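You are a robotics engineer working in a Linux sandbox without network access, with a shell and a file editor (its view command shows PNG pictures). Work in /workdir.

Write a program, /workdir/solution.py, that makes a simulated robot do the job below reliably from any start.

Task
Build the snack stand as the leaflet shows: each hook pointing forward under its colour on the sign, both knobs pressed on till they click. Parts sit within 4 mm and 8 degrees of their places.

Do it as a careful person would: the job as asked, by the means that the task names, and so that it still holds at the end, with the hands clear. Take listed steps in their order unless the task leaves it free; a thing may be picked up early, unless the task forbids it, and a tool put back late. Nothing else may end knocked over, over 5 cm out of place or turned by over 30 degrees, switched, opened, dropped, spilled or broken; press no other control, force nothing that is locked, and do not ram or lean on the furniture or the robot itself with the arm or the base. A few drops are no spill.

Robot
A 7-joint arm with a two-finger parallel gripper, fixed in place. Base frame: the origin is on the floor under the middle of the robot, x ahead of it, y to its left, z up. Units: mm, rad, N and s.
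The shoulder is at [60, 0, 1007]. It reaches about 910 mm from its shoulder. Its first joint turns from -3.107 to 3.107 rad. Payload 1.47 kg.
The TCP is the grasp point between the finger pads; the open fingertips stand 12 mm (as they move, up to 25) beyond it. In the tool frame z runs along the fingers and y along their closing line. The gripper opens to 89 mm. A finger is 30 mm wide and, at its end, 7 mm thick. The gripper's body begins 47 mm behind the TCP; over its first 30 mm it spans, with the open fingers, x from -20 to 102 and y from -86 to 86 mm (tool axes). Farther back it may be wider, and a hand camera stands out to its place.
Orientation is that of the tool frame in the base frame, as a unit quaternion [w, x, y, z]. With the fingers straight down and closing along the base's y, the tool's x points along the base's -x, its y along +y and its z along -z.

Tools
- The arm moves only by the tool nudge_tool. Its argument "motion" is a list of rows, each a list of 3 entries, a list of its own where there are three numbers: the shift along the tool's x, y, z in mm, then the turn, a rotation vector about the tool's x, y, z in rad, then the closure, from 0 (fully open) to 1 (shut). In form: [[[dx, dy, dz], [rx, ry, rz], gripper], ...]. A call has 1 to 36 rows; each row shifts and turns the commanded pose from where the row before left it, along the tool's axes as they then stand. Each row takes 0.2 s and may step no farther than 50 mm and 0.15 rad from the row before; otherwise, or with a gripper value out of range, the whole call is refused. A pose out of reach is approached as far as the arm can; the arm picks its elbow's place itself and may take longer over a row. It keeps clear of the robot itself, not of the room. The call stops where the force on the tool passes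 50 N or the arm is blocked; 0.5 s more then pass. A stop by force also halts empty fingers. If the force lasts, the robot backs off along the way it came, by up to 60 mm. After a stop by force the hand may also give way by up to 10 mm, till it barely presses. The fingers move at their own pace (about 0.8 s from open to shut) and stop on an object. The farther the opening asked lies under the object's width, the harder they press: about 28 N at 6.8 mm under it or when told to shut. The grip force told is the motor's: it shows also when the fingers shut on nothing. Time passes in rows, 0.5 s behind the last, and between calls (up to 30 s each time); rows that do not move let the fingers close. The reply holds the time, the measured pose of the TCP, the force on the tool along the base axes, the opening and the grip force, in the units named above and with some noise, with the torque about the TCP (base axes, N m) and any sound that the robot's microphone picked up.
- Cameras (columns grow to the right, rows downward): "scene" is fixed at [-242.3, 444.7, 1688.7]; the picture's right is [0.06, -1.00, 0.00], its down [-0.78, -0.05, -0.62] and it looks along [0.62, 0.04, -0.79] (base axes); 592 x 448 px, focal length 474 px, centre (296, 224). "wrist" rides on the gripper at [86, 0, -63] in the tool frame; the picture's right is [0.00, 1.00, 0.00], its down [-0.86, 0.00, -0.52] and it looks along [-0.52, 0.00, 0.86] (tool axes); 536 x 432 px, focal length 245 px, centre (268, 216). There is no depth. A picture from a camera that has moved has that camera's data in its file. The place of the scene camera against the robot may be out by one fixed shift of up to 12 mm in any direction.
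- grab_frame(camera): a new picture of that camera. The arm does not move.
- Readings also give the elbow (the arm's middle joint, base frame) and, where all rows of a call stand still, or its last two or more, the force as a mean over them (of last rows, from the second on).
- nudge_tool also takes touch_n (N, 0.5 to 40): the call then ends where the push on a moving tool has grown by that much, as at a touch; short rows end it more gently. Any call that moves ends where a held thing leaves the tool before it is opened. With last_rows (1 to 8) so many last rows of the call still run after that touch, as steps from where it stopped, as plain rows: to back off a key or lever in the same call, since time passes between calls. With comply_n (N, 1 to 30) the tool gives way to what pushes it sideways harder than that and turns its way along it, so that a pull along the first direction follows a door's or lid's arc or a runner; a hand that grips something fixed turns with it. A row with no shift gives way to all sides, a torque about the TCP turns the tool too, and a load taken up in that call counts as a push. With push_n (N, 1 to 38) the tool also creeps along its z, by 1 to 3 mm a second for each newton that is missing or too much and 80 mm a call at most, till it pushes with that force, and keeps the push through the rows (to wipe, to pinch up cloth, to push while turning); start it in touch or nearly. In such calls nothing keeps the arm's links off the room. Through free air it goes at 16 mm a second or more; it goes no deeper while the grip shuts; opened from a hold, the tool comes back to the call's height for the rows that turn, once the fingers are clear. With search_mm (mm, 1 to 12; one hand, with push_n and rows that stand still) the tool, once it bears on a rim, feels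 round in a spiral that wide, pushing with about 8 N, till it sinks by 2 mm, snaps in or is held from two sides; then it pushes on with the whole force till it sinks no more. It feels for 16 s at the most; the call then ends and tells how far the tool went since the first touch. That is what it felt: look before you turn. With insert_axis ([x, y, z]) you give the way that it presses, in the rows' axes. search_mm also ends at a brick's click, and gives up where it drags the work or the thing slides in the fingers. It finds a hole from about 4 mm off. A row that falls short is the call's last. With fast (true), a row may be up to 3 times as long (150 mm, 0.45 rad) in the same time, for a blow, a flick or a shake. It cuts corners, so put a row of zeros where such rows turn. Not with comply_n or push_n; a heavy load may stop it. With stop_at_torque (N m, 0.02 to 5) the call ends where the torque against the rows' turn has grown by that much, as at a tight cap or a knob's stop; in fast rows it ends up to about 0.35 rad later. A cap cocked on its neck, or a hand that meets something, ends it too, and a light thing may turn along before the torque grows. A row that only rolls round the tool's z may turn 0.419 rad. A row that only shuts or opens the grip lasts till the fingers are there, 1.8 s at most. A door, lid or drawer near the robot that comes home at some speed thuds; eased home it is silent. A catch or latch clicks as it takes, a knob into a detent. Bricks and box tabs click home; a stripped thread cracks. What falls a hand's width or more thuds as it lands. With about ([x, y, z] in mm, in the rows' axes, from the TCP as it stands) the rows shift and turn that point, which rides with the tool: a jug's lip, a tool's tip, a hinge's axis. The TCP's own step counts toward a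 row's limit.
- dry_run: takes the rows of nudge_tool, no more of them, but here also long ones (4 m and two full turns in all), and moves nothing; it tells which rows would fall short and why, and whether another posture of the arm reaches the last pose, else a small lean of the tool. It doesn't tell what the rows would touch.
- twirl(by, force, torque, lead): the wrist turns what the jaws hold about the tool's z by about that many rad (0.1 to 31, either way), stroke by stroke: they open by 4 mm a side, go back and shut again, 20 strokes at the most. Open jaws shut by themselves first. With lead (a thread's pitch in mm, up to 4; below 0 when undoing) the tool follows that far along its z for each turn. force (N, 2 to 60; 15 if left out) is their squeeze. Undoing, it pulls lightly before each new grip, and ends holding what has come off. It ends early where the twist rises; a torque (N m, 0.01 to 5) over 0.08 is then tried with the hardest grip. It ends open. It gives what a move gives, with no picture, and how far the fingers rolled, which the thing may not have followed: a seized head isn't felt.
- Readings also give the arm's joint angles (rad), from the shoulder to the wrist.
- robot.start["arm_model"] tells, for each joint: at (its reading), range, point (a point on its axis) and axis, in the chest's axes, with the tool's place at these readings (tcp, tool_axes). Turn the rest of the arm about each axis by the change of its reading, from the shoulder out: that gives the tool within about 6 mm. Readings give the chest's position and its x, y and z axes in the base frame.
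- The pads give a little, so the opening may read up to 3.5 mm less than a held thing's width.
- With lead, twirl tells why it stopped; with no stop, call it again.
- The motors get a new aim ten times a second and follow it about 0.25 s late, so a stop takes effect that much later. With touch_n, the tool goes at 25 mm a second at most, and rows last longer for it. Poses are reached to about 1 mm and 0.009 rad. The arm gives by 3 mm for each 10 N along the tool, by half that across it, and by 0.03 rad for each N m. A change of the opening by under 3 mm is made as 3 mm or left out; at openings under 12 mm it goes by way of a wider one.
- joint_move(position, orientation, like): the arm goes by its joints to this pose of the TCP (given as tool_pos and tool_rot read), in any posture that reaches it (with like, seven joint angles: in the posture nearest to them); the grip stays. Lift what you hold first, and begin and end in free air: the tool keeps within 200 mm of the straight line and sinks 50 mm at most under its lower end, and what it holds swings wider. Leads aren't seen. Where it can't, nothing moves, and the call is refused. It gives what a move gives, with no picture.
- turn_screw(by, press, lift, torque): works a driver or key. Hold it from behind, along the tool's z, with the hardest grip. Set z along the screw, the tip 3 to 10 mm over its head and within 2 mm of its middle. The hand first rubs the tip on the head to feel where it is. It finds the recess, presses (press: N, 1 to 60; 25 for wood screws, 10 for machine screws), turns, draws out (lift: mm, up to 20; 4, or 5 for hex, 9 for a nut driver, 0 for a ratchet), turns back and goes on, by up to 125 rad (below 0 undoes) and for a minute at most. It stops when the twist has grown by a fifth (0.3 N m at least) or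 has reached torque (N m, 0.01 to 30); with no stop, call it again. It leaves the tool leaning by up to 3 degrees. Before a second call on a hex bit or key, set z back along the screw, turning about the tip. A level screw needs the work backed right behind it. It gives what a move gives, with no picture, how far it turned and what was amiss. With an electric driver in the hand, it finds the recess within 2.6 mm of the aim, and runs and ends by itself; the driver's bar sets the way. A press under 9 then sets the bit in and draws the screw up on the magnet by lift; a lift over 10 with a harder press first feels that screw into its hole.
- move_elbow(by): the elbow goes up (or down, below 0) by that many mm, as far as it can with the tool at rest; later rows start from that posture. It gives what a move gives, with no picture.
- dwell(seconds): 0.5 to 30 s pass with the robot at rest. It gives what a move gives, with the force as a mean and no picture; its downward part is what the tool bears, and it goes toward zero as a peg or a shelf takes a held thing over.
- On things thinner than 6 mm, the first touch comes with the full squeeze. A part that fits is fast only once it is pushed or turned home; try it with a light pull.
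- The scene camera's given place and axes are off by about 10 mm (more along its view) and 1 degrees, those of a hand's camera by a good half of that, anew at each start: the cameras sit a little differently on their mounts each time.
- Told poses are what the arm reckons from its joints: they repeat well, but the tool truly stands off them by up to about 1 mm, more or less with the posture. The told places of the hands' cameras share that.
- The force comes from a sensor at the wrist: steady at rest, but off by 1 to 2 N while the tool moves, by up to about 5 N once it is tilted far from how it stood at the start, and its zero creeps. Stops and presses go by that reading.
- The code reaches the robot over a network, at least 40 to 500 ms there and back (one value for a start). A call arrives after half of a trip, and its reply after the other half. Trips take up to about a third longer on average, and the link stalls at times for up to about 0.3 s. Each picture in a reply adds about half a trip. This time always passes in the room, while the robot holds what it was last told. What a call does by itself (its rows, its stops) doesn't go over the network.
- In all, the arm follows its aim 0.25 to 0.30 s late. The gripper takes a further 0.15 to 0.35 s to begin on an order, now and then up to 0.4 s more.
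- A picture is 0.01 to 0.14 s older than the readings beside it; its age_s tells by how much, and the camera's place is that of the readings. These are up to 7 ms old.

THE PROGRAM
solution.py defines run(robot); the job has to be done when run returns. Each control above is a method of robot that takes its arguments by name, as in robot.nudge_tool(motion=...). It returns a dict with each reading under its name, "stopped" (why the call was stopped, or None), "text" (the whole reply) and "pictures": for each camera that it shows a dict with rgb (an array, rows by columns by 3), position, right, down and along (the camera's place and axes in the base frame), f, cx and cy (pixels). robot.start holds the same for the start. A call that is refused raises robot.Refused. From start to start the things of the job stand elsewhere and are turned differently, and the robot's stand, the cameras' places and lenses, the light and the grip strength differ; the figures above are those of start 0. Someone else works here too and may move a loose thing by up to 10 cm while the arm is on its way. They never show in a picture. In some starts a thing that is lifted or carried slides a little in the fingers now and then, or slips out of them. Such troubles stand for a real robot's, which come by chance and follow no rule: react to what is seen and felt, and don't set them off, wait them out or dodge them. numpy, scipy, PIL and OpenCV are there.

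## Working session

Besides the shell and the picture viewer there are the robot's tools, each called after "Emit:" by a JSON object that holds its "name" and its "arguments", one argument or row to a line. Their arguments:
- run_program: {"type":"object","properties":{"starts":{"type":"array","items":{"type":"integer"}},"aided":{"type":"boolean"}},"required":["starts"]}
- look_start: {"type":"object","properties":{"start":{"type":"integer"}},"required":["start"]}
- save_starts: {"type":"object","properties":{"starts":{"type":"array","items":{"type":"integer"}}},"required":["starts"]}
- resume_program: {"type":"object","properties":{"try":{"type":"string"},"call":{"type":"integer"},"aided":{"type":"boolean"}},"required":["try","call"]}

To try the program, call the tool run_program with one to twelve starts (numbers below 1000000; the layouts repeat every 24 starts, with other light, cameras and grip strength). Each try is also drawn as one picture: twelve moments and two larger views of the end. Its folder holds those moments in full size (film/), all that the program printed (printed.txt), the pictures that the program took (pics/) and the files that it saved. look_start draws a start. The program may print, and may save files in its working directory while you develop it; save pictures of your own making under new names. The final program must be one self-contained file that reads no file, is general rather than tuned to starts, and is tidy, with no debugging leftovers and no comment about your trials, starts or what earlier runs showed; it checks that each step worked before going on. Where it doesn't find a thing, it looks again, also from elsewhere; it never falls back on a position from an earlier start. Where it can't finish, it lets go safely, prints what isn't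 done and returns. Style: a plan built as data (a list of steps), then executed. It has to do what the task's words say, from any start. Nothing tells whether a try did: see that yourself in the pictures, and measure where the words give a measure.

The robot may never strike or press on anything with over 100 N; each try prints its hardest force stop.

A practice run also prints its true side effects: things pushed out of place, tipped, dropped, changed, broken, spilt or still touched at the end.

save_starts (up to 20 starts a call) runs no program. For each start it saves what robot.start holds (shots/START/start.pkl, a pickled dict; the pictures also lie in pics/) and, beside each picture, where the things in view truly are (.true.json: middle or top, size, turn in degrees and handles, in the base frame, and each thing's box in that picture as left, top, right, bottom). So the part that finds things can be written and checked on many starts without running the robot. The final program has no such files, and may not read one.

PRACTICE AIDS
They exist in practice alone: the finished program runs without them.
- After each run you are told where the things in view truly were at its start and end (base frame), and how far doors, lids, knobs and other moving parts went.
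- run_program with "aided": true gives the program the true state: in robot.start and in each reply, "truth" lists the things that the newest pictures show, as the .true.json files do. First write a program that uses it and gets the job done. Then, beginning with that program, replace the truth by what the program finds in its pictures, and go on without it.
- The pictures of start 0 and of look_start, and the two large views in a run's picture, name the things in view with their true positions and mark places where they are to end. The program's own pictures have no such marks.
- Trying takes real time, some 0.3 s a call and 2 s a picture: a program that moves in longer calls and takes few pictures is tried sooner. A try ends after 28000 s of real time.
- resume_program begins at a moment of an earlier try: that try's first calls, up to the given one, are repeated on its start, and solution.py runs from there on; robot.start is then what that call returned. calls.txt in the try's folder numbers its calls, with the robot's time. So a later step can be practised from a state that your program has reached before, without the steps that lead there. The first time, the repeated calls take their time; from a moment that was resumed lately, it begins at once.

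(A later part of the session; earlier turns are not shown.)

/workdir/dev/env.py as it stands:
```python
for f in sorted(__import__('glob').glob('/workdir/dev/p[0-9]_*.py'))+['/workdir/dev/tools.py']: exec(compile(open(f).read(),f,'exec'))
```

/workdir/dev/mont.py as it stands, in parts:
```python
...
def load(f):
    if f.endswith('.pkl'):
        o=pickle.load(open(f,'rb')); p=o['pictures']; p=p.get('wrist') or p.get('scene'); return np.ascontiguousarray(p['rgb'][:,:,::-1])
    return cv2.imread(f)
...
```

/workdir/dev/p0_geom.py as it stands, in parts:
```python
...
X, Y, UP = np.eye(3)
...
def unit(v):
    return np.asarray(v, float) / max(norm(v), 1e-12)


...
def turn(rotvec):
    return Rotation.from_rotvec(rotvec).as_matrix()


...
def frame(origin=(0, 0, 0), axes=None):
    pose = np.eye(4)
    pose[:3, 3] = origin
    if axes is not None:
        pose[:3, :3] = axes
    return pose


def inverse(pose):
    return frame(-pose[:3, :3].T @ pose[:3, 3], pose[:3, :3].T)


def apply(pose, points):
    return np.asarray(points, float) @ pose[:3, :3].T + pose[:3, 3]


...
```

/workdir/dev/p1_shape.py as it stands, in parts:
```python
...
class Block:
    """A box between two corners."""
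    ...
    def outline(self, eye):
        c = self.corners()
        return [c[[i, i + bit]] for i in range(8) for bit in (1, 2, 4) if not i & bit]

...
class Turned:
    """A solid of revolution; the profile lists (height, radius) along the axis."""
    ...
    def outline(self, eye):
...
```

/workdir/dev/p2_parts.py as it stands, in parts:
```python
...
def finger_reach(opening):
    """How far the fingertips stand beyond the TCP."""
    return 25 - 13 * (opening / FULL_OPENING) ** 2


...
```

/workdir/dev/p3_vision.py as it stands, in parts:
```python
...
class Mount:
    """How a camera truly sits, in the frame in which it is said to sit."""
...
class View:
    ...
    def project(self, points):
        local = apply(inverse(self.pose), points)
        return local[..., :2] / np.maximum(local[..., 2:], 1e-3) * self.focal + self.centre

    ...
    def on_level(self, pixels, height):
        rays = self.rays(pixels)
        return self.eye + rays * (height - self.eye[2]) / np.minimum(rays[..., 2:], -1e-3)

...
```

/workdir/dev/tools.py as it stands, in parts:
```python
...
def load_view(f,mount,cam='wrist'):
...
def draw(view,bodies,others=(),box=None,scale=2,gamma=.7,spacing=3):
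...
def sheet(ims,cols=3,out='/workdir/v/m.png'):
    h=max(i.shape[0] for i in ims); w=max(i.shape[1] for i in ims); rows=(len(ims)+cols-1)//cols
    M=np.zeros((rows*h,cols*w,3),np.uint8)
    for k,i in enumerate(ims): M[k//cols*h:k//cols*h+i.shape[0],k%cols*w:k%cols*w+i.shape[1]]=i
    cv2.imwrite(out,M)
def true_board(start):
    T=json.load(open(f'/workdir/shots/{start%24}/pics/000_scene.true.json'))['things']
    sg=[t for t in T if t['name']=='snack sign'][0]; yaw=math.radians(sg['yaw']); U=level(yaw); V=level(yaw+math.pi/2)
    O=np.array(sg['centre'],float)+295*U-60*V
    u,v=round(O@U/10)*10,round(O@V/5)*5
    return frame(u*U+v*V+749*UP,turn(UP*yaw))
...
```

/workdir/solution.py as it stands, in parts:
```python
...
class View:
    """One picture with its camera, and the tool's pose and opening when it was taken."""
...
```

```bash
cd /workdir; grep -n "KNOB" runs/007_start1/printed.txt; sed -n '/^KNOB/,$p' runs/007_start1/printed.txt | cut -c1-330
```

```text
212:KNOB
247:KNOB
KNOB
  #161 nudge14  t=293.6 p=[414.2, 386.2, 1078.8] F=[0.2, 0.3, 0.1] M=[-0.05, 0.03, 0.0] o=30.1/0.0 q=[-1.2, 0.4, 2.2, 2.1, -0.6, 0.8, 0.4]
  #162 joint0  t=296.9 p=[386.8, 356.2, 1109.0] F=[0.5, 0.1, 0.1] M=[-0.02, 0.08, 0.03] o=30.1/0.1 q=[0.4, -0.4, 0.4, 2.2, 0.2, 0.8, -0.1]
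  #163 nudge1  t=298.9 p=[386.8, 357.0, 1108.0] F=[0.3, 0.3, 0.4] M=[-0.06, 0.07, 0.02] o=87.5/0.1 q=[0.4, -0.4, 0.4, 2.2, 0.2, 0.8, -0.1]
  #164 nudge22  t=304.3 p=[308.9, 316.1, 839.6] F=[0.4, 0.0, 0.4] M=[0.02, 0.06, -0.02] o=87.5/0.0 q=[-0.3, 0.2, 1.3, 2.4, -0.6, 0.9, 2.2]
  #165 picture wrist
   [np.float64(0.1579519669139211), np.float64(0.3124828089147037)]
  #166 nudge1  t=307.1 p=[308.9, 315.9, 839.6] F=[0.3, -0.1, 0.2] M=[0.01, 0.04, -0.01] o=45.1/0.1 q=[-0.3, 0.2, 1.3, 2.4, -0.6, 0.9, 2.2]
  #167 nudge15  t=311.0 p=[327.0, 306.5, 825.9] F=[0.1, 0.3, 0.3] M=[-0.05, 0.0, 0.01] o=45.1/0.1 q=[-0.7, 0.7, 1.5, 2.4, -0.9, 0.9, 0.6]
  #168 nudge4  t=312.6 p=[327.5, 306.4, 774.9] F=[0.0, 0.1, 0.4] M=[-0.02, 0.01, 0.01] o=45.1/0.0 q=[-0.5, 0.7, 1.3, 2.4, -1.0, 0.8, 0.6]
  #169 nudge1  t=314.8 p=[327.6, 306.4, 775.2] F=[0.5, 0.0, 0.4] M=[-0.03, 0.05, 0.01] o=22.4/28.8 q=[-0.5, 0.7, 1.3, 2.4, -1.0, 0.8, 0.6]
  #170 picture wrist
  #171 nudge4  t=316.9 p=[327.2, 306.2, 835.8] F=[0.3, 0.1, -0.1] M=[-0.01, 0.03, 0.0] o=22.4/28.0 q=[-0.7, 0.6, 1.6, 2.4, -0.8, 0.9, 0.6]
  #172 nudge8  t=319.5 p=[358.6, 328.1, 1078.6] F=[0.3, 0.2, 0.2] M=[-0.04, 0.07, 0.02] o=22.4/27.9 q=[-1.2, 0.8, 2.3, 2.3, -0.9, 1.1, 0.7]
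  #173 joint0  t=323.6 p=[373.2, 516.4, 1122.9] F=[-0.1, 1.1, 0.5] M=[-0.07, 0.05, -0.09] o=22.4/28.0 q=[-0.1, 1.1, 1.7, 2.3, 0.3, -1.2, -1.3]
  #174 nudge2  t=324.9 p=[401.6, 545.3, 1067.4] F=[-0.1, 1.0, 0.5] M=[-0.08, 0.05, -0.07] o=22.4/27.6 q=[0.0, 1.2, 1.5, 2.2, 0.2, -1.2, -1.3]
  #175 picture wrist
   truth [([-124.7, 99.5, 312.0], -133.0, 0), ([76.9, -124.7, 11.0], 122.0, 90)]
  in hand [-1.12 -0.35  0.23] [8.43 0.03 0.02] (np.float64(0.5932624356082548), 89)
  #176 nudge1  t=326.4 p=[401.4, 544.8, 1043.4] F=[0.0, 1.1, 0.5] M=[-0.08, 0.06, -0.07] o=22.4/28.4 q=[0.0, 1.3, 1.5, 2.2, 0.1, -1.2, -1.3]
  #177 picture wrist
  #178 nudge15 {'touch_n': 5} t=330.3 p=[401.8, 544.5, 1029.4] F=[0.0, 1.0, 2.0] M=[-0.09, 0.05, -0.07] o=22.4/28.0 q=[0.0, 1.3, 1.4, 2.2, 0.0, -1.2, -1.3] stopped in row 13: the force on the tool changed by as much as was asked; the commanded pose now lies on the row's line, as far along as the tool got
   lowered 14.0 of 22
  end (array([-123.6,   97.6,  261.4]), array([  13.,    5., 1798.]))
  #179 nudge3  t=331.8 p=[401.7, 544.5, 1029.5] F=[0.1, 1.1, 1.1] M=[-0.1, 0.06, -0.06] o=22.4/27.9 q=[0.0, 1.3, 1.4, 2.2, 0.1, -1.2, -1.3]
  #180 nudge12 {'touch_n': 25} t=335.0 p=[400.6, 545.9, 1028.6] F=[0.0, 1.0, 16.1] M=[0.12, -0.08, -0.07] o=22.4/28.2 q=[0.0, 1.3, 1.4, 2.2, 0.0, -1.2, -1.3]
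   lowered 0.9 of 12
  end (array([-125.6,   98. ,  260.8]), array([  27.,   -4., 1798.]))
  #181 picture wrist
  #182 nudge1  t=337.9 p=[400.5, 545.8, 1029.2] F=[0.0, 1.1, 0.6] M=[-0.08, 0.05, -0.06] o=50.4/0.1 q=[0.0, 1.3, 1.4, 2.2, 0.0, -1.2, -1.3]
  #183 nudge2  t=339.2 p=[402.4, 544.5, 1056.8] F=[0.1, 1.1, 0.7] M=[-0.09, 0.05, -0.06] o=50.4/0.0 q=[0.0, 1.2, 1.5, 2.2, 0.1, -1.2, -1.3]
  #184 picture wrist
   truth [([-124.7, 99.5, 274.0], -133.0, 0), ([76.9, -124.7, 11.0], 122.0, 90)]
  #185 nudge3  t=341.1 p=[359.3, 502.2, 1097.3] F=[0.0, 1.1, 0.7] M=[-0.1, 0.06, -0.07] o=50.4/0.0 q=[-0.1, 1.1, 1.7, 2.4, 0.3, -1.3, -1.3]
  #186 joint0  t=345.2 p=[386.9, 356.8, 1108.2] F=[-0.1, 0.7, 0.3] M=[-0.1, 0.01, -0.02] o=50.4/0.0 q=[0.4, -0.4, 0.4, 2.2, 0.2, 0.8, -0.1]
KNOB
  #187 nudge2  t=347.2 p=[414.9, 384.6, 1078.2] F=[0.3, 0.4, 0.4] M=[-0.08, 0.05, 0.01] o=50.4/0.2 q=[0.3, -0.2, 0.5, 2.1, 0.1, 0.7, -0.1]
  #188 joint0  t=349.3 p=[386.6, 357.1, 1107.9] F=[0.0, 0.2, 0.3] M=[-0.05, 0.02, 0.02] o=50.4/0.0 q=[0.4, -0.4, 0.4, 2.2, 0.2, 0.8, -0.1]
  #189 nudge1  t=350.9 p=[386.7, 357.2, 1107.9] F=[0.1, 0.4, 0.4] M=[-0.08, 0.03, 0.01] o=88.5/0.0 q=[0.4, -0.4, 0.4, 2.2, 0.2, 0.8, -0.1]
  #190 nudge22  t=356.4 p=[380.0, 271.2, 838.6] F=[-0.1, 0.1, 0.3] M=[0.01, -0.02, 0.01] o=88.5/0.1 q=[-0.1, 0.1, 0.9, 2.4, -0.6, 0.8, 2.0]
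  #191 picture wrist
   [np.float64(0.3244903170019951), np.float64(0.46705568315648277)]
  #192 nudge1  t=359.0 p=[380.2, 271.0, 839.0] F=[0.2, -0.1, 0.5] M=[0.03, 0.03, 0.0] o=44.8/0.0 q=[-0.1, 0.1, 0.9, 2.4, -0.6, 0.8, 2.0]
  #193 nudge12  t=362.2 p=[399.9, 260.8, 825.2] F=[0.1, 0.0, 0.6] M=[0.0, -0.01, 0.02] o=44.8/0.1 q=[-0.5, 0.2, 1.1, 2.4, -0.3, 0.7, 0.3]
  #194 nudge4  t=363.9 p=[399.7, 260.2, 774.7] F=[0.1, 0.0, 0.6] M=[-0.01, 0.01, 0.02] o=44.8/0.1 q=[-0.3, 0.4, 0.9, 2.4, -0.5, 0.6, 0.5]
  #195 nudge1  t=366.1 p=[399.8, 260.0, 775.0] F=[0.2, 0.1, 0.4] M=[0.0, 0.02, 0.02] o=22.4/27.3 q=[-0.3, 0.4, 0.9, 2.4, -0.5, 0.6, 0.5]
  #196 picture wrist
  #197 nudge4  t=368.2 p=[400.0, 260.2, 834.9] F=[0.0, 0.0, 0.2] M=[0.0, -0.01, 0.02] o=22.4/28.0 q=[-0.5, 0.2, 1.2, 2.4, -0.3, 0.7, 0.3]
  #198 nudge8  t=370.7 p=[358.1, 328.2, 1078.8] F=[-0.1, 0.3, 0.3] M=[-0.06, 0.01, 0.0] o=22.4/28.0 q=[-0.1, -0.7, 0.7, 2.3, 0.7, 0.9, -0.4]
Traceback (most recent call last):
  File "solution.py", line 640, in run
    a.swing_to(shifted(goal,UP*80-V*40),[az,-.5,0,2.3,0,-.6,0]); a.move(shifted(goal,UP*25)); v=a.look(); truth('end knob')
    ~~~~~~~~~~^^^^^^^^^^^^^^^^^^^^^^^^^^^^^^^^^^^^^^^^^^^^^^^^^
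  File "solution.py", line 512, in swing_to
    self.note(self.robot.joint_move(position=goal[:3, 3].tolist(), orientation=[w, x, y, z], like=list(posture)))
              ~~~~~~~~~~~~~~~~~~~~~^^^^^^^^^^^^^^^^^^^^^^^^^^^^^^^^^^^^^^^^^^^^^^^^^^^^^^^^^^^^^^^^^^^^^^^^^^^^^
  File "solution.py", line 532, in call
    o=f(**k); s.n+=1
Refused: it found no way there; nothing moved
```

```bash
cd /workdir; sed -n '/^RAIL/,/^HOOK/p' runs/007_start1/printed.txt | cut -c1-300; ls runs/007_start1; cat runs/007_start1/calls.txt | head -30
```

```text
RAIL
  #60 nudge3  t=100.0 p=[414.6, 384.7, 1078.7] F=[-0.1, 0.1, 0.0] M=[-0.01, 0.0, 0.0] o=39.9/0.0 q=[0.6, -0.2, 0.3, 2.1, 0.1, 0.7, 0.0]
  #61 joint0  t=101.3 p=[385.7, 357.3, 1108.7] F=[-0.1, 0.2, 0.3] M=[-0.04, 0.02, -0.01] o=39.9/0.1 q=[0.4, -0.4, 0.4, 2.2, 0.2, 0.8, -0.1]
  #62 nudge1  t=103.1 p=[386.2, 357.2, 1108.9] F=[0.1, 0.1, 0.0] M=[-0.01, 0.02, 0.0] o=87.5/0.2 q=[0.4, -0.4, 0.4, 2.2, 0.2, 0.8, -0.1]
  #63 nudge14  t=106.8 p=[130.0, 591.8, 895.9] F=[0.1, 0.0, 0.1] M=[0.0, 0.04, 0.02] o=87.8/0.0 q=[0.7, 0.5, 0.9, 1.9, -0.9, 0.8, 1.3]
  #64 picture wrist
  rail (array([-345.8,  -82.9,    0. ]), array([   -0.,    -0., -3105.])) (np.float64(0.6546963069454896), 190)
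   truth [([-346.7, -83.0, 11.0], 137.0, 0)]
  #65 nudge1  t=109.1 p=[130.0, 591.6, 896.0] F=[-0.1, 0.0, 0.2] M=[-0.02, 0.0, 0.0] o=35.3/0.0 q=[0.7, 0.5, 0.9, 1.9, -0.9, 0.8, 1.3]
  #66 nudge16  t=113.1 p=[124.2, 585.8, 867.3] F=[0.1, -0.2, 0.2] M=[0.04, 0.02, 0.0] o=35.3/0.0 q=[0.6, 0.9, 1.2, 1.6, -0.8, 1.2, -0.4]
  #67 nudge6  t=115.2 p=[124.3, 585.5, 776.7] F=[-0.1, -0.1, 0.3] M=[0.01, -0.01, 0.01] o=35.3/0.2 q=[0.7, 1.0, 1.0, 1.7, -1.0, 1.1, -0.4]
  #68 nudge1  t=116.8 p=[124.6, 585.3, 776.6] F=[-0.1, -0.3, 0.2] M=[0.01, 0.0, -0.03] o=8.0/28.1 q=[0.7, 1.0, 1.0, 1.7, -1.0, 1.1, -0.4]
  #69 picture wrist
  #70 nudge7 {'touch_n': 15} t=120.9 p=[124.4, 585.4, 847.4] F=[0.0, -0.1, -1.5] M=[0.02, 0.0, 0.0] o=8.0/27.4 q=[0.6, 0.9, 1.1, 1.6, -0.9, 1.2, -0.4]
  #71 nudge15  t=123.5 p=[312.2, 526.9, 1027.6] F=[0.4, -0.3, 0.2] M=[0.03, 0.05, 0.01] o=0.0/20.3 q=[0.3, 0.7, 1.3, 1.3, -0.7, 1.6, -0.9] stopped in row 9: the held thing left the tool; the commanded pose is now the measured one
  #72 picture wrist
  #73 picture scene
   truth [([-201.0, 4.7, 15.0], 135.0, 2)]
  #74 nudge6  t=126.5 p=[497.9, 469.9, 1049.6] F=[-0.1, 0.3, 0.0] M=[-0.03, -0.01, 0.01] o=0.0/20.7 q=[0.4, 0.9, 1.1, 0.8, -0.8, 1.8, -1.3]
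  #75 nudge1  t=127.5 p=[498.0, 469.6, 1049.8] F=[-0.1, 0.0, 0.0] M=[0.0, 0.0, 0.01] o=0.0/20.0 q=[0.4, 0.9, 1.1, 0.8, -0.8, 1.8, -1.3]
  #76 picture wrist
  #77 nudge36 {'touch_n': 6} t=136.0 p=[499.4, 469.4, 959.8] F=[0.3, -0.1, 0.2] M=[0.02, 0.04, 0.01] o=0.0/20.1 q=[0.2, 0.9, 1.1, 1.1, -0.8, 1.5, -1.2]
  #78 nudge9 {'touch_n': 6} t=138.6 p=[499.4, 469.9, 937.5] F=[0.1, -0.1, 0.3] M=[0.01, 0.01, 0.01] o=0.0/20.3 q=[0.2, 0.9, 1.1, 1.2, -0.8, 1.5, -1.2]
   lowered 112.3 of 112
  end (array([  0.9, 100.5, 160.9]), array([    3.,     1., -3128.]))
  #79 picture wrist
  #80 nudge1  t=140.8 p=[499.3, 469.9, 937.5] F=[0.1, 0.0, 0.4] M=[0.0, 0.02, 0.01] o=30.1/0.0 q=[0.2, 0.9, 1.1, 1.2, -0.8, 1.5, -1.2]
  #81 nudge4  t=142.4 p=[456.8, 427.0, 1018.0] F=[0.3, -0.5, 0.1] M=[0.07, 0.05, 0.01] o=30.1/0.0 q=[-0.0, 0.7, 1.3, 1.4, -0.7, 1.5, -1.2]
  #82 picture wrist
   truth [([-201.0, 4.7, 15.0], 135.0, 2)]
HOOK
calls.txt
film
film.png
p003.pkl
p005.pkl
p007.pkl
p009.pkl
p014.pkl
p020.pkl
p028.pkl
p032.pkl
p037.pkl
p043.pkl
p051.pkl
p055.pkl
p057.pkl
p059.pkl
p064.pkl
p069.pkl
p072.pkl
p073.pkl
p076.pkl
p079.pkl
p082.pkl
p087.pkl
p092.pkl
p097.pkl
p103.pkl
p108.pkl
p114.pkl
p120.pkl
p125.pkl
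p135.pkl
p140.pkl
p145.pkl
p148.pkl
p149.pkl
p155.pkl
p157.pkl
p160.pkl
p165.pkl
p170.pkl
p175.pkl
p177.pkl
p181.pkl
p184.pkl
p191.pkl
p196.pkl
pics
printed.txt
solution.py
1 0.9 s nudge_tool
2 4.6 s joint_move
3 4.9 s grab_frame
4 9.1 s nudge_tool
5 9.4 s grab_frame
6 14.1 s nudge_tool
7 14.4 s grab_frame
8 19.1 s nudge_tool
9 19.4 s grab_frame
10 24.2 s nudge_tool
11 25.7 s joint_move
12 27.5 s nudge_tool
13 30.6 s nudge_tool
14 30.8 s grab_frame
15 32.1 s nudge_tool
16 33.3 s nudge_tool
17 34.9 s nudge_tool
18 38.0 s nudge_tool
19 41.2 s nudge_tool
20 41.5 s grab_frame
21 42.7 s nudge_tool
22 43.7 s nudge_tool
23 44.8 s nudge_tool
24 45.8 s nudge_tool
25 46.9 s nudge_tool
26 47.9 s nudge_tool
27 49.0 s nudge_tool
28 49.3 s grab_frame
29 54.0 s nudge_tool
30 55.7 s nudge_tool
```

View /workdir/start0/pics/000_scene.png

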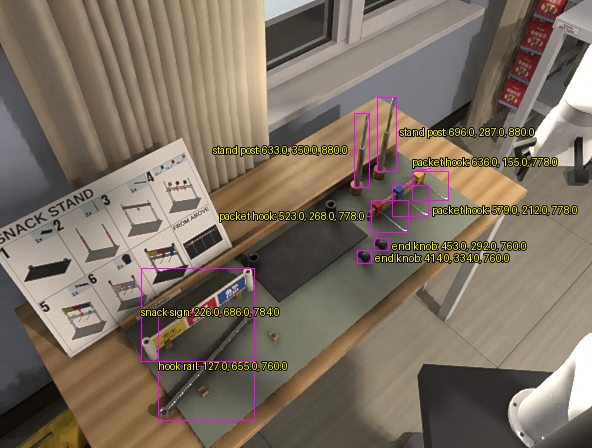

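```bash
cd /workdir; grep -E "^(mount|  post|  in hand|  end|   lowered|   truth|  hook|  sign|  rail|[A-Z]+$)" runs/007_start1/printed.txt | cut -c1-220 | head -70; python3 - <<'E'
import pickle,numpy as np,json
np.set_printoptions(suppress=True,precision=2,linewidth=200)
s=pickle.load(open('shots/0/start.pkl','rb')); print(s.keys()); print(s['arm_model'])
for i in range(24):
    s=pickle.load(open(f'shots/{i}/start.pkl','rb')); p=s['pictures']['scene']; print(i,s['chest position'],s['tool_pos'],np.round(p['position']),round(p['f']),p['rgb'].shape[:2],round(s['pictures']['wrist']['f']))
print(open('shots/0/pics/000_scene.true.json').read()[:1500])
E
```

```text
mount [-0.33  7.46  2.77] [7.73 3.07 4.44] board (array([ 0.6,  0.6, -0.6]), array([0., 0., 7.]))
POST
  post (array([229.8, 112.2,  -0.6]), array([12.,  7.,  7.])) (np.float64(0.2727217986877713), 38)
   truth [([-123.9, 98.8, 181.0], -45.0, 1), ([320.1, 110.1, 131.0], -45.0, 0)]
  in hand [ 0.99 -2.97 -0.6 ] [-15.48  -4.83  -2.7 ] (np.float64(0.47689906763534196), 66)
   lowered 37.2 of 45
  end (array([-125.6,  101.1,    4.8]), array([ 3.,  0., 10.]))
   truth [([-125.4, 100.2, 137.0], -45.0, 0), ([320.1, 110.1, 131.0], -45.0, 0)]
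POST
  post (array([319.8, 112.7,  -0.6]), array([15.,  6.,  7.])) (np.float64(0.3426385205912345), 38)
   truth [([-125.4, 100.2, 137.0], -45.0, 0), ([125.7, 100.9, 181.0], -45.0, 1)]
  in hand [ 1.65 -1.74  0.75] [-14.02  -6.98  -3.85] (np.float64(0.3916226422152928), 67)
   lowered 35.5 of 45
  end (array([126. , 102. ,   6.1]), array([-0., -5., 11.]))
   truth [([-125.4, 100.2, 137.0], -45.0, 0), ([125.0, 100.2, 137.0], -45.0, 0)]
  post (array([-125.2,   99.7,    5.4]), array([5., 3., 7.])) (array([-124.5,   98.3,  268.4]), array([5., 3., 7.])) (np.float64(0.3971075539850441), 130)
  post (array([124.8, 101.8,   5.1]), array([3., 1., 7.])) (array([125.1, 101. , 268.1]), array([3., 1., 7.])) (np.float64(0.46959407988854274), 133)
RAIL
  rail (array([-345.8,  -82.9,    0. ]), array([   -0.,    -0., -3105.])) (np.float64(0.6546963069454896), 190)
   truth [([-346.7, -83.0, 11.0], 137.0, 0)]
   truth [([-201.0, 4.7, 15.0], 135.0, 2)]
   lowered 112.3 of 112
  end (array([  0.9, 100.5, 160.9]), array([    3.,     1., -3128.]))
   truth [([-201.0, 4.7, 15.0], 135.0, 2)]
HOOK
  hook (array([209.8,  20.5,  44. ]), array([27.,  0., 23.])) (np.float64(0.6215543421296263), 205)
   truth [([369.6, -25.7, 29.0], -45.0, 3), ([-0.2, 54.2, 218.0], -45.0, 1), ([289.7, -26.4, 29.0], -45.0, 3)]
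  in hand [-1.17  1.43  0.53] [ -8.83 -49.15  16.45] (np.float64(0.48286807142740706), 226)
   lowered 28.4 of 28
  end (array([ -1.9, 102. , 194.8]), array([ -9., -49.,  24.]))
   truth [([369.6, -25.7, 29.0], -45.0, 3), ([1.2, 54.2, 21.0], -43.0, 0), ([289.7, -26.4, 29.0], -45.0, 3)]
HOOK
  hook (array([291.9,  19.8,  44. ]), array([21.,  0.,  2.])) (np.float64(0.6122385877962973), 200)
   truth [([369.6, -25.7, 29.0], -45.0, 3), ([1.2, 54.2, 21.0], -43.0, 0), ([75.5, 56.3, 219.0], -45.0, 0)]
  in hand [ 1.76 -0.07 -0.74] [28.11 67.98 -2.4 ] (np.float64(0.5289520575535024), 195)
   lowered 28.3 of 28
  end (array([ 79.6, 101.4, 193.7]), array([27., 70.,  5.]))
   truth [([369.6, -25.7, 29.0], -45.0, 3), ([1.2, 54.2, 21.0], -43.0, 0), ([75.5, 53.5, 21.0], -45.0, 0)]
HOOK
  hook (array([369.6,  20.8,  44.4]), array([29.,  0., 20.])) (np.float64(0.6153160116846382), 205)
   truth [([-77.3, 54.9, 218.0], -45.0, 0), ([1.2, 54.2, 21.0], -43.0, 0), ([75.5, 53.5, 21.0], -45.0, 0)]
  in hand [-1.18  1.3  -0.67] [ 25.75 -31.96 -18.59] (np.float64(0.42345463092156665), 218)
   lowered 29.3 of 28
  end (array([-79.5, 100.7, 193.8]), array([ 30., -37.,  -4.]))
   truth [([-80.1, 54.9, 31.0], -48.0, 10), ([1.2, 54.2, 21.0], -43.0, 0), ([75.5, 53.5, 21.0], -45.0, 0)]
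SIGN
  sign (array([-295.3,   60.4,   -0.6]), array([3., 0., 7.])) (np.float64(0.6350832707159136), 337)
   truth [([-0.2, 59.9, 317.0], -45.0, 0)]
   lowered 89.3 of 90
  end (array([  0.5,  99.8, 183.6]), array([ 1., -1.,  7.]))
   truth [([-0.2, 99.5, 201.0], -45.0, 0)]
KNOB
   truth [([-124.7, 99.5, 312.0], -133.0, 0), ([76.9, -124.7, 11.0], 122.0, 90)]
  in hand [-1.12 -0.35  0.23] [8.43 0.03 0.02] (np.float64(0.5932624356082548), 89)
   lowered 14.0 of 22
  end (array([-123.6,   97.6,  261.4]), array([  13.,    5., 1798.]))
   lowered 0.9 of 12
  end (array([-125.6,   98. ,  260.8]), array([  27.,   -4., 1798.]))
   truth [([-124.7, 99.5, 274.0], -133.0, 0), ([76.9, -124.7, 11.0], 122.0, 90)]
KNOB
dict_keys(['stopped', 'text', 'time_s', 'tool_pos', 'tool_rot', 'ft_force', 'moment', 'opening', 'finger_force', 'joint angles', 'elbow', 'chest position', 'chest axes', 'pictures', 'arm_model'])
{'at': [1.12102, -0.47368, -0.94719, 2.15391, -0.39497, 1.29957, -2.79933], 'range': [[-3.05433, 3.05433], [-2.02458, 2.05949], [-3.05433, 3.05433], [-0.05236, 3.15905], [-3.05433, 3.05433], [-1.65806, 3.10669], [-3.05433, 3.05433]], 'point': [[60.0, 0.0, 0.0], [60.0, 0.0, 0.0], [1.9, -120.4, 260.7], [52.1, -114.3, 274.7], [391.1, -25.6, 252.0], [391.1, -25.6, 252.0], [462.8, -0.2, 155.0]], 'axis': [[0.0, 0.0, 1.0], [-0.9006, 0.4347, 0.0], [-0.1983, -0.4108, 0.8899], [-0.2119, 0.9044, 0.3703], [0.908, 0.3223, -0.2676], [-0.3346, 0.9424, -0.0004], [0.0005, -0.0003, -1.0]], 'slides': [False, False, False, False, False, False, False], 'tcp': [462.9, -0.2, 5.2], 'tool_axes': [[-1.0, 0.001, -0.0005], [0.001, 1.0, -0.0003], [0.0005, -0.0003, -1.0]]}
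0 [0.1, -0.1, 1007.1] [463.1, 0.0, 1012.3] [-242.  445. 1689.] 474 (448, 592) 245
1 [-0.1, -0.1, 1007.2] [380.7, 93.2, 1098.6] [-266.  594. 1627.] 453 (448, 592) 245
2 [0.0, 0.2, 1007.0] [378.2, 88.6, 1117.4] [ -32.  389. 1666.] 489 (448, 592) 245
3 [0.2, -0.1, 1007.0] [174.7, 310.4, 1031.0] [ 366. -255. 1624.] 528 (448, 592) 245
4 [-0.1, 0.0, 1007.0] [250.0, 349.4, 1089.6] [ 600. -309. 1480.] 506 (448, 592) 245
5 [0.2, -0.1, 1007.1] [401.3, -128.8, 1081.9] [-208.  638. 1675.] 472 (448, 592) 245
6 [-0.2, 0.1, 1006.9] [380.3, 93.5, 1103.9] [-397.  662. 1415.] 492 (448, 592) 245
7 [-0.0, 0.1, 1007.1] [447.9, 100.4, 1047.7] [-250.  631. 1621.] 433 (448, 592) 245
8 [-0.1, 0.0, 1007.0] [385.3, -12.2, 1085.6] [-420.  621. 1574.] 542 (448, 592) 245
9 [0.1, 0.1, 1006.9] [429.4, 317.7, 1043.3] [-382.  735. 1509.] 482 (448, 592) 245
10 [-0.0, -0.0, 1007.0] [204.2, 436.6, 1082.2] [ 566. -578. 1728.] 615 (448, 592) 245
11 [-0.1, 0.0, 1006.9] [373.7, 117.1, 1093.5] [-318.  536. 1562.] 448 (448, 592) 245
12 [-0.1, -0.1, 1007.0] [366.3, -320.9, 1020.8] [ 146.  765. 1428.] 473 (448, 592) 245
13 [-0.1, 0.1, 1006.7] [389.6, 42.2, 1084.7] [-450.  472. 1427.] 500 (448, 592) 245
14 [-0.0, -0.1, 1007.0] [174.8, 323.4, 1051.0] [ 462. -137. 1686.] 430 (448, 592) 245
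15 [0.0, -0.2, 1006.9] [410.4, 57.9, 1044.4] [-321.  703. 1520.] 479 (448, 592) 245
16 [0.2, 0.1, 1007.1] [303.6, 339.8, 1083.0] [ 392. -636. 1670.] 615 (448, 592) 245
17 [-0.2, -0.1, 1007.2] [364.8, 96.7, 1089.8] [-290.  730. 1570.] 398 (448, 592) 245
18 [-0.0, -0.3, 1006.8] [467.6, 243.1, 1028.4] [-404.  722. 1555.] 448 (448, 592) 245
19 [0.2, 0.0, 1006.9] [299.8, -322.8, 1052.7] [  28.  807. 1466.] 470 (448, 592) 245
20 [-0.2, 0.0, 1006.8] [376.6, 105.0, 1086.3] [-291.  556. 1590.] 477 (448, 592) 245
21 [-0.0, 0.0, 1006.9] [390.7, -25.7, 1100.1] [-365.  573. 1556.] 495 (448, 592) 245
22 [-0.0, 0.0, 1007.2] [228.0, 411.2, 1097.6] [-443.  488. 1416.] 498 (448, 592) 245
23 [-0.1, 0.1, 1007.1] [404.3, 56.0, 1097.2] [  88.  690. 1652.] 508 (448, 592) 245
{"time_s": 0.0, "things": [{"name": "stand post", "centre": [633.0, 350.0, 880.0], "size": [16.0, 16.0, 263.0], "yaw": -45.0, "tilt": 0, "foot_top_z": [749.0, 1012.0], "box": [354, 113, 369, 187]}, {"name": "stand post", "centre": [696.0, 287.0, 880.0], "size": [16.0, 16.0, 263.0], "yaw": -45.0, "tilt": 0, "foot_top_z": [749.0, 1012.0], "box": [377, 97, 396, 171]}, {"name": "packet hook", "centre": [636.0, 155.0, 778.0], "size": [22.0, 111.0, 31.0], "yaw": -45.0, "tilt": 2, "foot_top_z": [760.0, 795.0], "box": [412, 171, 448, 200]}, {"name": "packet hook", "centre": [523.0, 268.0, 778.0], "size": [22.0, 111.0, 31.0], "yaw": -45.0, "tilt": 2, "foot_top_z": [760.0, 795.0], "box": [371, 200, 408, 232]}, {"name": "packet hook", "centre": [579.0, 212.0, 778.0], "size": [22.0, 111.0, 31.0], "yaw": -45.0, "tilt": 2, "foot_top_z": [760.0, 795.0], "box": [392, 185, 428, 216]}, {"name": "hook rail", "centre": [127.0, 655.0, 760.0], "size": [268.0, 17.0, 22.0], "yaw": 147.0, "tilt": 0, "foot_top_z": [749.0, 771.0], "box": [158, 312,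 254, 420]}, {"name": "snack sign", "centre": [226.0, 686.0, 784.0], "size": [268.0, 17.0, 70.0], "yaw": -45.0, "tilt": 0, "foot_top_z": [749.0, 819.0], "box": [141, 268, 254, 361]}, {"name": "end knob", "centre": [414.0, 334.0, 760.0], "size": [23.0, 23.0, 28.0], "yaw": 53.0, "tilt": 90, "foot_top_z": [749.0, 772.0], "box": [357, 250, 371, 263]}, {"name": "end knob", "centre": [453.0, 292.0, 760.0], "size": [23.0, 23.0, 28.0], "yaw": 58.0, "tilt": 90, "foot_
```

```bash
cd /workdir; cat > /tmp/a.py <<'E'
exec(open('/workdir/dev/env.py').read())
m=Mount()
ims=[]
for n in (20,69,97,145,170,177):
    v=load_view(f'runs/007_start1/p{n:03d}.pkl',m); ims.append(draw(v,[],scale=1))
sheet(ims,3)
E
python3 /tmp/a.py; ls runs/005_start0
```

```text
calls.txt
film
film.png
gs0.5.pkl
gs0.7.pkl
gs0.9.pkl
gs0.pkl
gs1.pkl
gside.pkl
gw0.5.pkl
gw0.7.pkl
gw0.9.pkl
gw0.pkl
gw1.pkl
pics
printed.txt
solution.py
```

View /workdir/v/m.png

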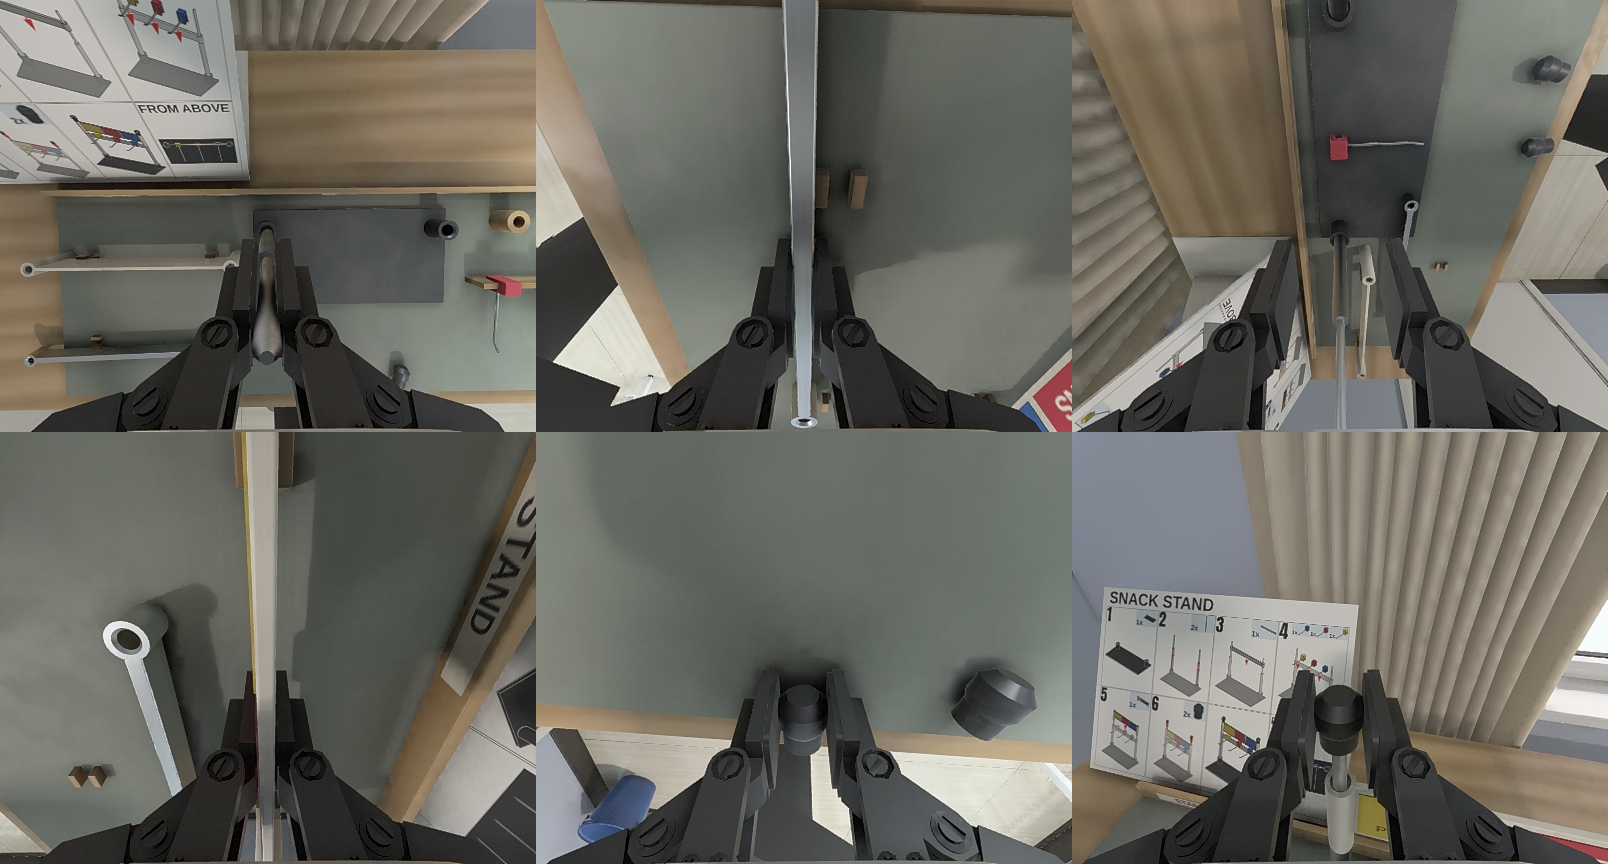

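```bash
cd /workdir
cat > /tmp/a.py <<'E'
exec(open('/workdir/dev/env.py').read())
m=Mount()
ims=[]
for n in ('gs0','gs0.7','gs1','gside'):
    o=pickle.load(open(f'runs/005_start0/{n}.pkl','rb')); print(n,o.keys())
    v=load_view(f'runs/005_start0/{n}.pkl',m) if 'tool' in o else View(o['pictures']['scene'],m)
    ims.append(draw(v,[],scale=1.4))
sheet(ims,2)
E
python3 /tmp/a.py; sed -n '/def run/,$p' runs/005_start0/solution.py | head -40; cat runs/005_start0/printed.txt | cut -c1-250 | tail -20
```

```text
gs0 dict_keys(['stopped', 'text', 'taken', 'truth', 'pictures'])
gs0.7 dict_keys(['stopped', 'text', 'taken', 'truth', 'pictures'])
gs1 dict_keys(['stopped', 'text', 'taken', 'truth', 'pictures'])
gside dict_keys(['stopped', 'text', 'taken', 'truth', 'pictures'])
def run(robot):
    a=Arm(robot)
    s=.5**.5
    O=np.array([392.4,434.9,0]); U=np.array([s,-s,0]); V=np.array([s,s,0])
    B=lambda u,v,z:O+u*U+v*V+np.array([0,0,z])
    H=math.pi/4
    a.go([a.p[0],a.p[1],1120])
    P=B(0,-150,1100); Q=tool(H+math.pi,-.3)
    o=a.take(robot.joint_move(position=P.tolist(),orientation=R2quat(Q),like=[.8,-.3,0,2,0,1.3,0])); print(o['text'])
    for i in range(4): a.go(P,Q)
    print('zero rows')
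    for i in range(2):
        o=a.take(robot.nudge_tool(motion=[[[0,0,0],[0,0,0],0]])); print(o['tool_pos'],o['tool_rot'])
    for i in range(6):
        o=a.take(robot.nudge_tool(motion=[[[0.3,0,0],[0,0,0.002],0]])); print(o['tool_pos'],o['tool_rot'])
    Q=tool(H+math.pi/2,0)
    a.go(B(0,0,1045),Q)
    for v in (60,80,90,100,105,110,115):
        a.go(B(0,v,1045),Q); a.go(B(0,v,1045),Q)
    print(a.o['text'])
    Q2=rot(U,.06)@Q
    for i in range(3): a.go(B(0,110,1045),Q2)
    a.go(B(0,110,950),Q); a.go(B(0,110,950),Q)
    a.go(B(0,-50,1100),Q)
    # gripper close to the scene camera
    sc=robot.start['pictures']['scene']
    P=sc['position']+sc['along']*560+sc['right']*60
    z=unit(sc['down']); x=-unit(sc['along']); y=np.cross(z,x); x=np.cross(y,z)
    print(P)
    for nm,Q in (('f',tool(math.pi,-0.0)),):
        P=np.array([150,430,1230.])
        a.go(P,tool(math.pi*.75,0)); a.go(P,tool(math.pi,0))
        x=unit(sc['position']-P)*-1; y=unit(np.cross([0,0,-1],x)); z=np.cross(x,y)
        Q=np.array([x,y,z]).T
        a.go(P,Q)
        for g in (0,.5,.7,.9,1):
            a.grip(g); a.snap(f'gs{g}','scene'); a.snap(f'gw{g}')
        a.grip(.7)
        a.go(P,Q@rot([0,0,1],1.57)); a.snap('gside','scene')
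joints allow a turn about the tool's z of: [1.396, -4.887]
chest position: [0.1, -0.1, 1007.1]
chest axes: [[1.0, 0.0, 0.0], [0.0, 1.0, 0.0], [0.0, 0.0, 1.0]]
go [ 470.2  512.7 1045. ] err [-0.08 -0.38  0.6 ] [ 0.0017  0.0025 -0.0012] F [0.2, 0.0, 0.0] q [0.703, 0.71, 0.4, 0.855, -0.267, 1.557, 1.787] t 36.2 []
go [ 470.2  512.7 1045. ] err [-0.08 -0.08 -0.2 ] [ 0.0006  0.0051 -0.0011] F [0.3, -0.1, -0.1] q [0.703, 0.712, 0.4, 0.855, -0.267, 1.557, 1.787] t 37.2 []
go [ 470.2  512.7 1045. ] err [ 0.62  0.32 -0.1 ] [ 0.0005 -0.0057  0.0005] F [0.5, 0.2, -0.1] q [0.703, 0.705, 0.398, 0.866, -0.271, 1.546, 1.789] t 38.1 []
go [470.2 512.7 950. ] err [-0.08 -0.68 -0.8 ] [-0.0003  0.0045 -0.0005] F [0.3, 0.0, 0.0] q [0.672, 0.735, 0.382, 1.084, -0.257, 1.372, 1.801] t 39.6 []
go [470.2 512.7 950. ] err [-0.08  0.52  0.6 ] [ 0.0003 -0.0045 -0.0005] F [0.2, -0.1, -0.1] q [0.675, 0.73, 0.38, 1.087, -0.26, 1.365, 1.805] t 40.6 []
go [ 357.   399.5 1100. ] err [-0.44  0.06 -0.2 ] [ 0.0022 -0.0052 -0.0005] F [-0.1, 0.0, 0.3] q [0.522, 0.079, 0.436, 1.578, -0.037, 1.489, 1.744] t 42.7 []
[ 106.984  406.206 1248.54 ]
go [ 150.  430. 1230.] err [1.6 0.2 0.4] [-0.0029  0.0034 -0.0023] F [0.3, 0.6, -0.1] q [0.738, 0.045, 0.653, 1.218, -0.026, 1.892, 2.169] t 44.8 []
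go [ 150.  430. 1230.] err [0.  0.  0.1] [0.    0.002 0.004] F [0.3, 0.2, 0.0] q [0.721, 0.037, 0.668, 1.23, -0.023, 1.881, 1.379] t 46.8 []
go [ 150.  430. 1230.] err [-0.5  0.1  1. ] [ 0.0003 -0.0027 -0.0001] F [-0.3, 0.1, 0.3] q [0.482, 0.218, 0.564, 1.25, 0.721, 2.046, 1.325] t 48.9 []
grip 0 88.7 0.1 [-0.2, 0.1, 0.1] [-0.02, -0.02, 0.0]
grip 0.5 44.5 0.0 [-0.1, 0.1, 0.1] [-0.02, -0.01, 0.0]
grip 0.7 26.5 0.0 [-0.2, 0.2, 0.2] [-0.04, -0.03, 0.02]
grip 0.9 9.2 0.0 [-0.2, 0.1, 0.0] [-0.03, -0.02, 0.01]
grip 1 0.0 21.2 [-0.2, 0.1, 0.2] [-0.03, -0.03, 0.0]
grip 0.7 26.8 0.1 [-0.2, 0.0, 0.1] [-0.02, -0.02, 0.0]
go [ 150.  430. 1230.] err [-1.4  0.  -1.3] [-0.      0.003   0.0009] F [-0.1, -0.1, -0.3] q [0.569, 0.206, 0.45, 1.258, 0.745, 2.056, 2.876] t 63.5 []
```

View /workdir/v/m.png

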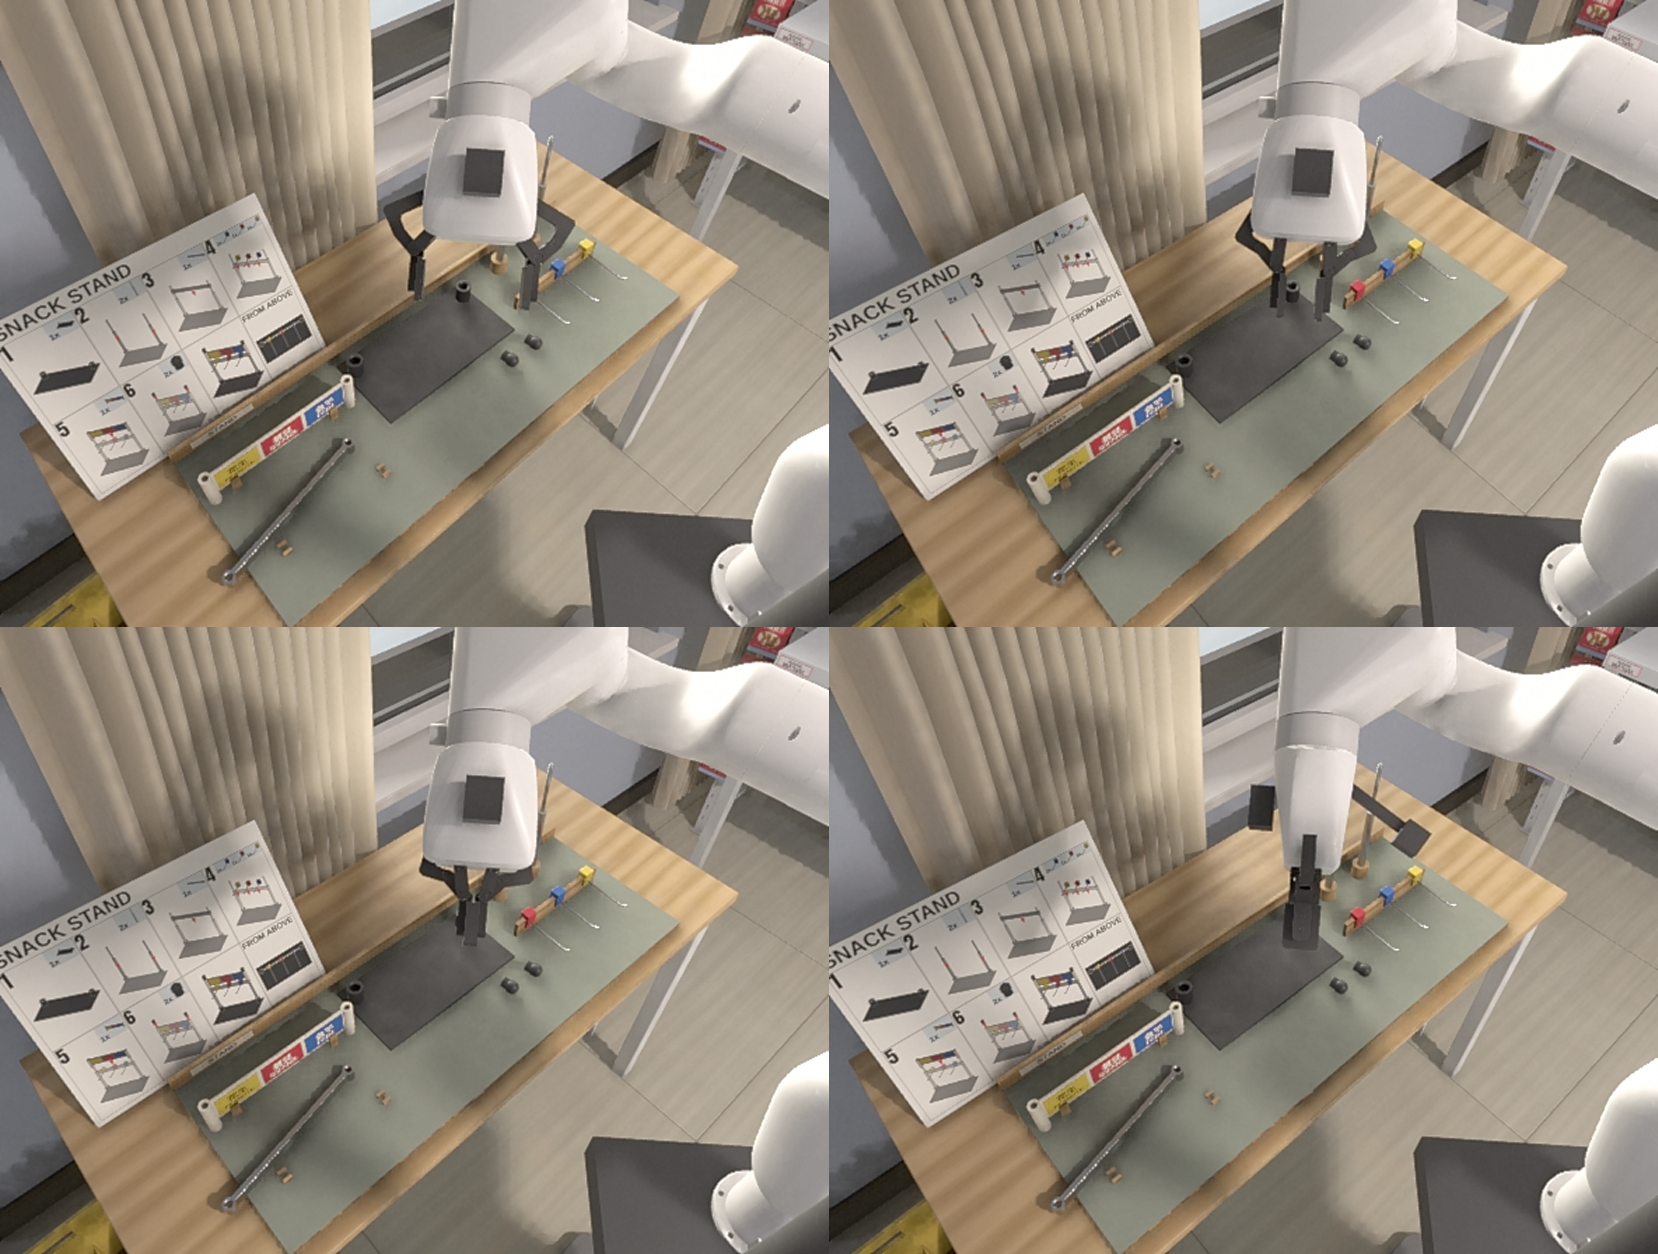

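```bash
cd /workdir; cat > /tmp/a.py <<'E'
exec(open('/workdir/dev/env.py').read())
def hand_blocks(opening):
    half, tip = opening / 2, finger_reach(opening)
    bl=[Block((-22,-48,-80),(22,48,-46)),Block((-34,-48,-150),(34,48,-80)),Block((-50,-19,-120),(-22,19,-78)),Block((74,-14,-92),(104,14,-55)),Block((30,-6,-122),(76,6,-78)),
        Turned((0,0,0),[(-300,55),(-175,55),(-175,48),(-150,48)])]
    for depth, thick, front, back in ((15,7,0,12),(15,13,12,40),(12,24,36,55),(7,48,55,100)):
        for side in (-1,1):
            near,far=sorted((side*half,side*(half+thick)))
            bl.append(Block((-depth,near,tip-back),(depth,far,tip-front)))
    return bl
ims=[]
sc=pickle.load(open('runs/005_start0/gs0.pkl','rb'))['pictures']['scene']
P=np.array([150,430,1230.]); x=-unit(sc['position']-P); y=unit(np.cross([0,0,-1],x)); z=np.cross(x,y); Q=np.array([x,y,z]).T
for n,op,R in (('gs0',88.7,Q),('gs0.7',26.5,Q),('gs1',0,Q),('gside',26.8,Q@turn(UP*1.57))):
    o=pickle.load(open(f'runs/005_start0/{n}.pkl','rb')); v=View(o['pictures']['scene'],Mount())
    T=frame(P,R); off=np.array([0,0.]); s=3.2; x0,y0=250,20
    im=cv2.resize(v.rgb.astype(np.uint8)[y0:y0+230,x0:x0+200,::-1],None,fx=s,fy=s,interpolation=cv2.INTER_CUBIC)
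    if n=='gs0': off0=np.array([339.5,213])-v.project(apply(T,[(0,0,12)]))[0]; print(off0)
    for b in hand_blocks(op):
        for l in b.outline(apply(inverse(T),v.eye)):
            cv2.polylines(im,[((v.project(apply(T,l))+off0-[x0,y0]+.5)*s).astype(np.int32)],False,(0,0,255),1,cv2.LINE_AA)
    ims.append(im)
sheet(ims,4)
v=View(pickle.load(open('runs/005_start0/gs0.pkl','rb'))['pictures']['scene'],Mount()); B=true_board(0)
print(apply(inverse(B),v.on_level(np.array([[98,498],[325,350],[297,626],[678,298],[738,270],[20,435]])/1.4,740)))
for zz in (980,1000,1020): print(apply(inverse(B),v.on_level(np.array([[256,195]])/1.4,zz)))
E
python3 /tmp/a.py
```

```text
[14.07 -1.46]
[[-546.7   165.86   -9.  ]
 [-131.8   158.05   -9.  ]
 [-427.24 -175.93   -9.  ]
 [ 427.9  -179.96   -9.  ]
 [ 572.74 -215.28   -9.  ]
 [-593.38  346.36   -9.  ]]
[[-116.48  317.99  231.  ]]
[[-126.05  296.55  251.  ]]
[[-135.63  275.1   271.  ]]
```

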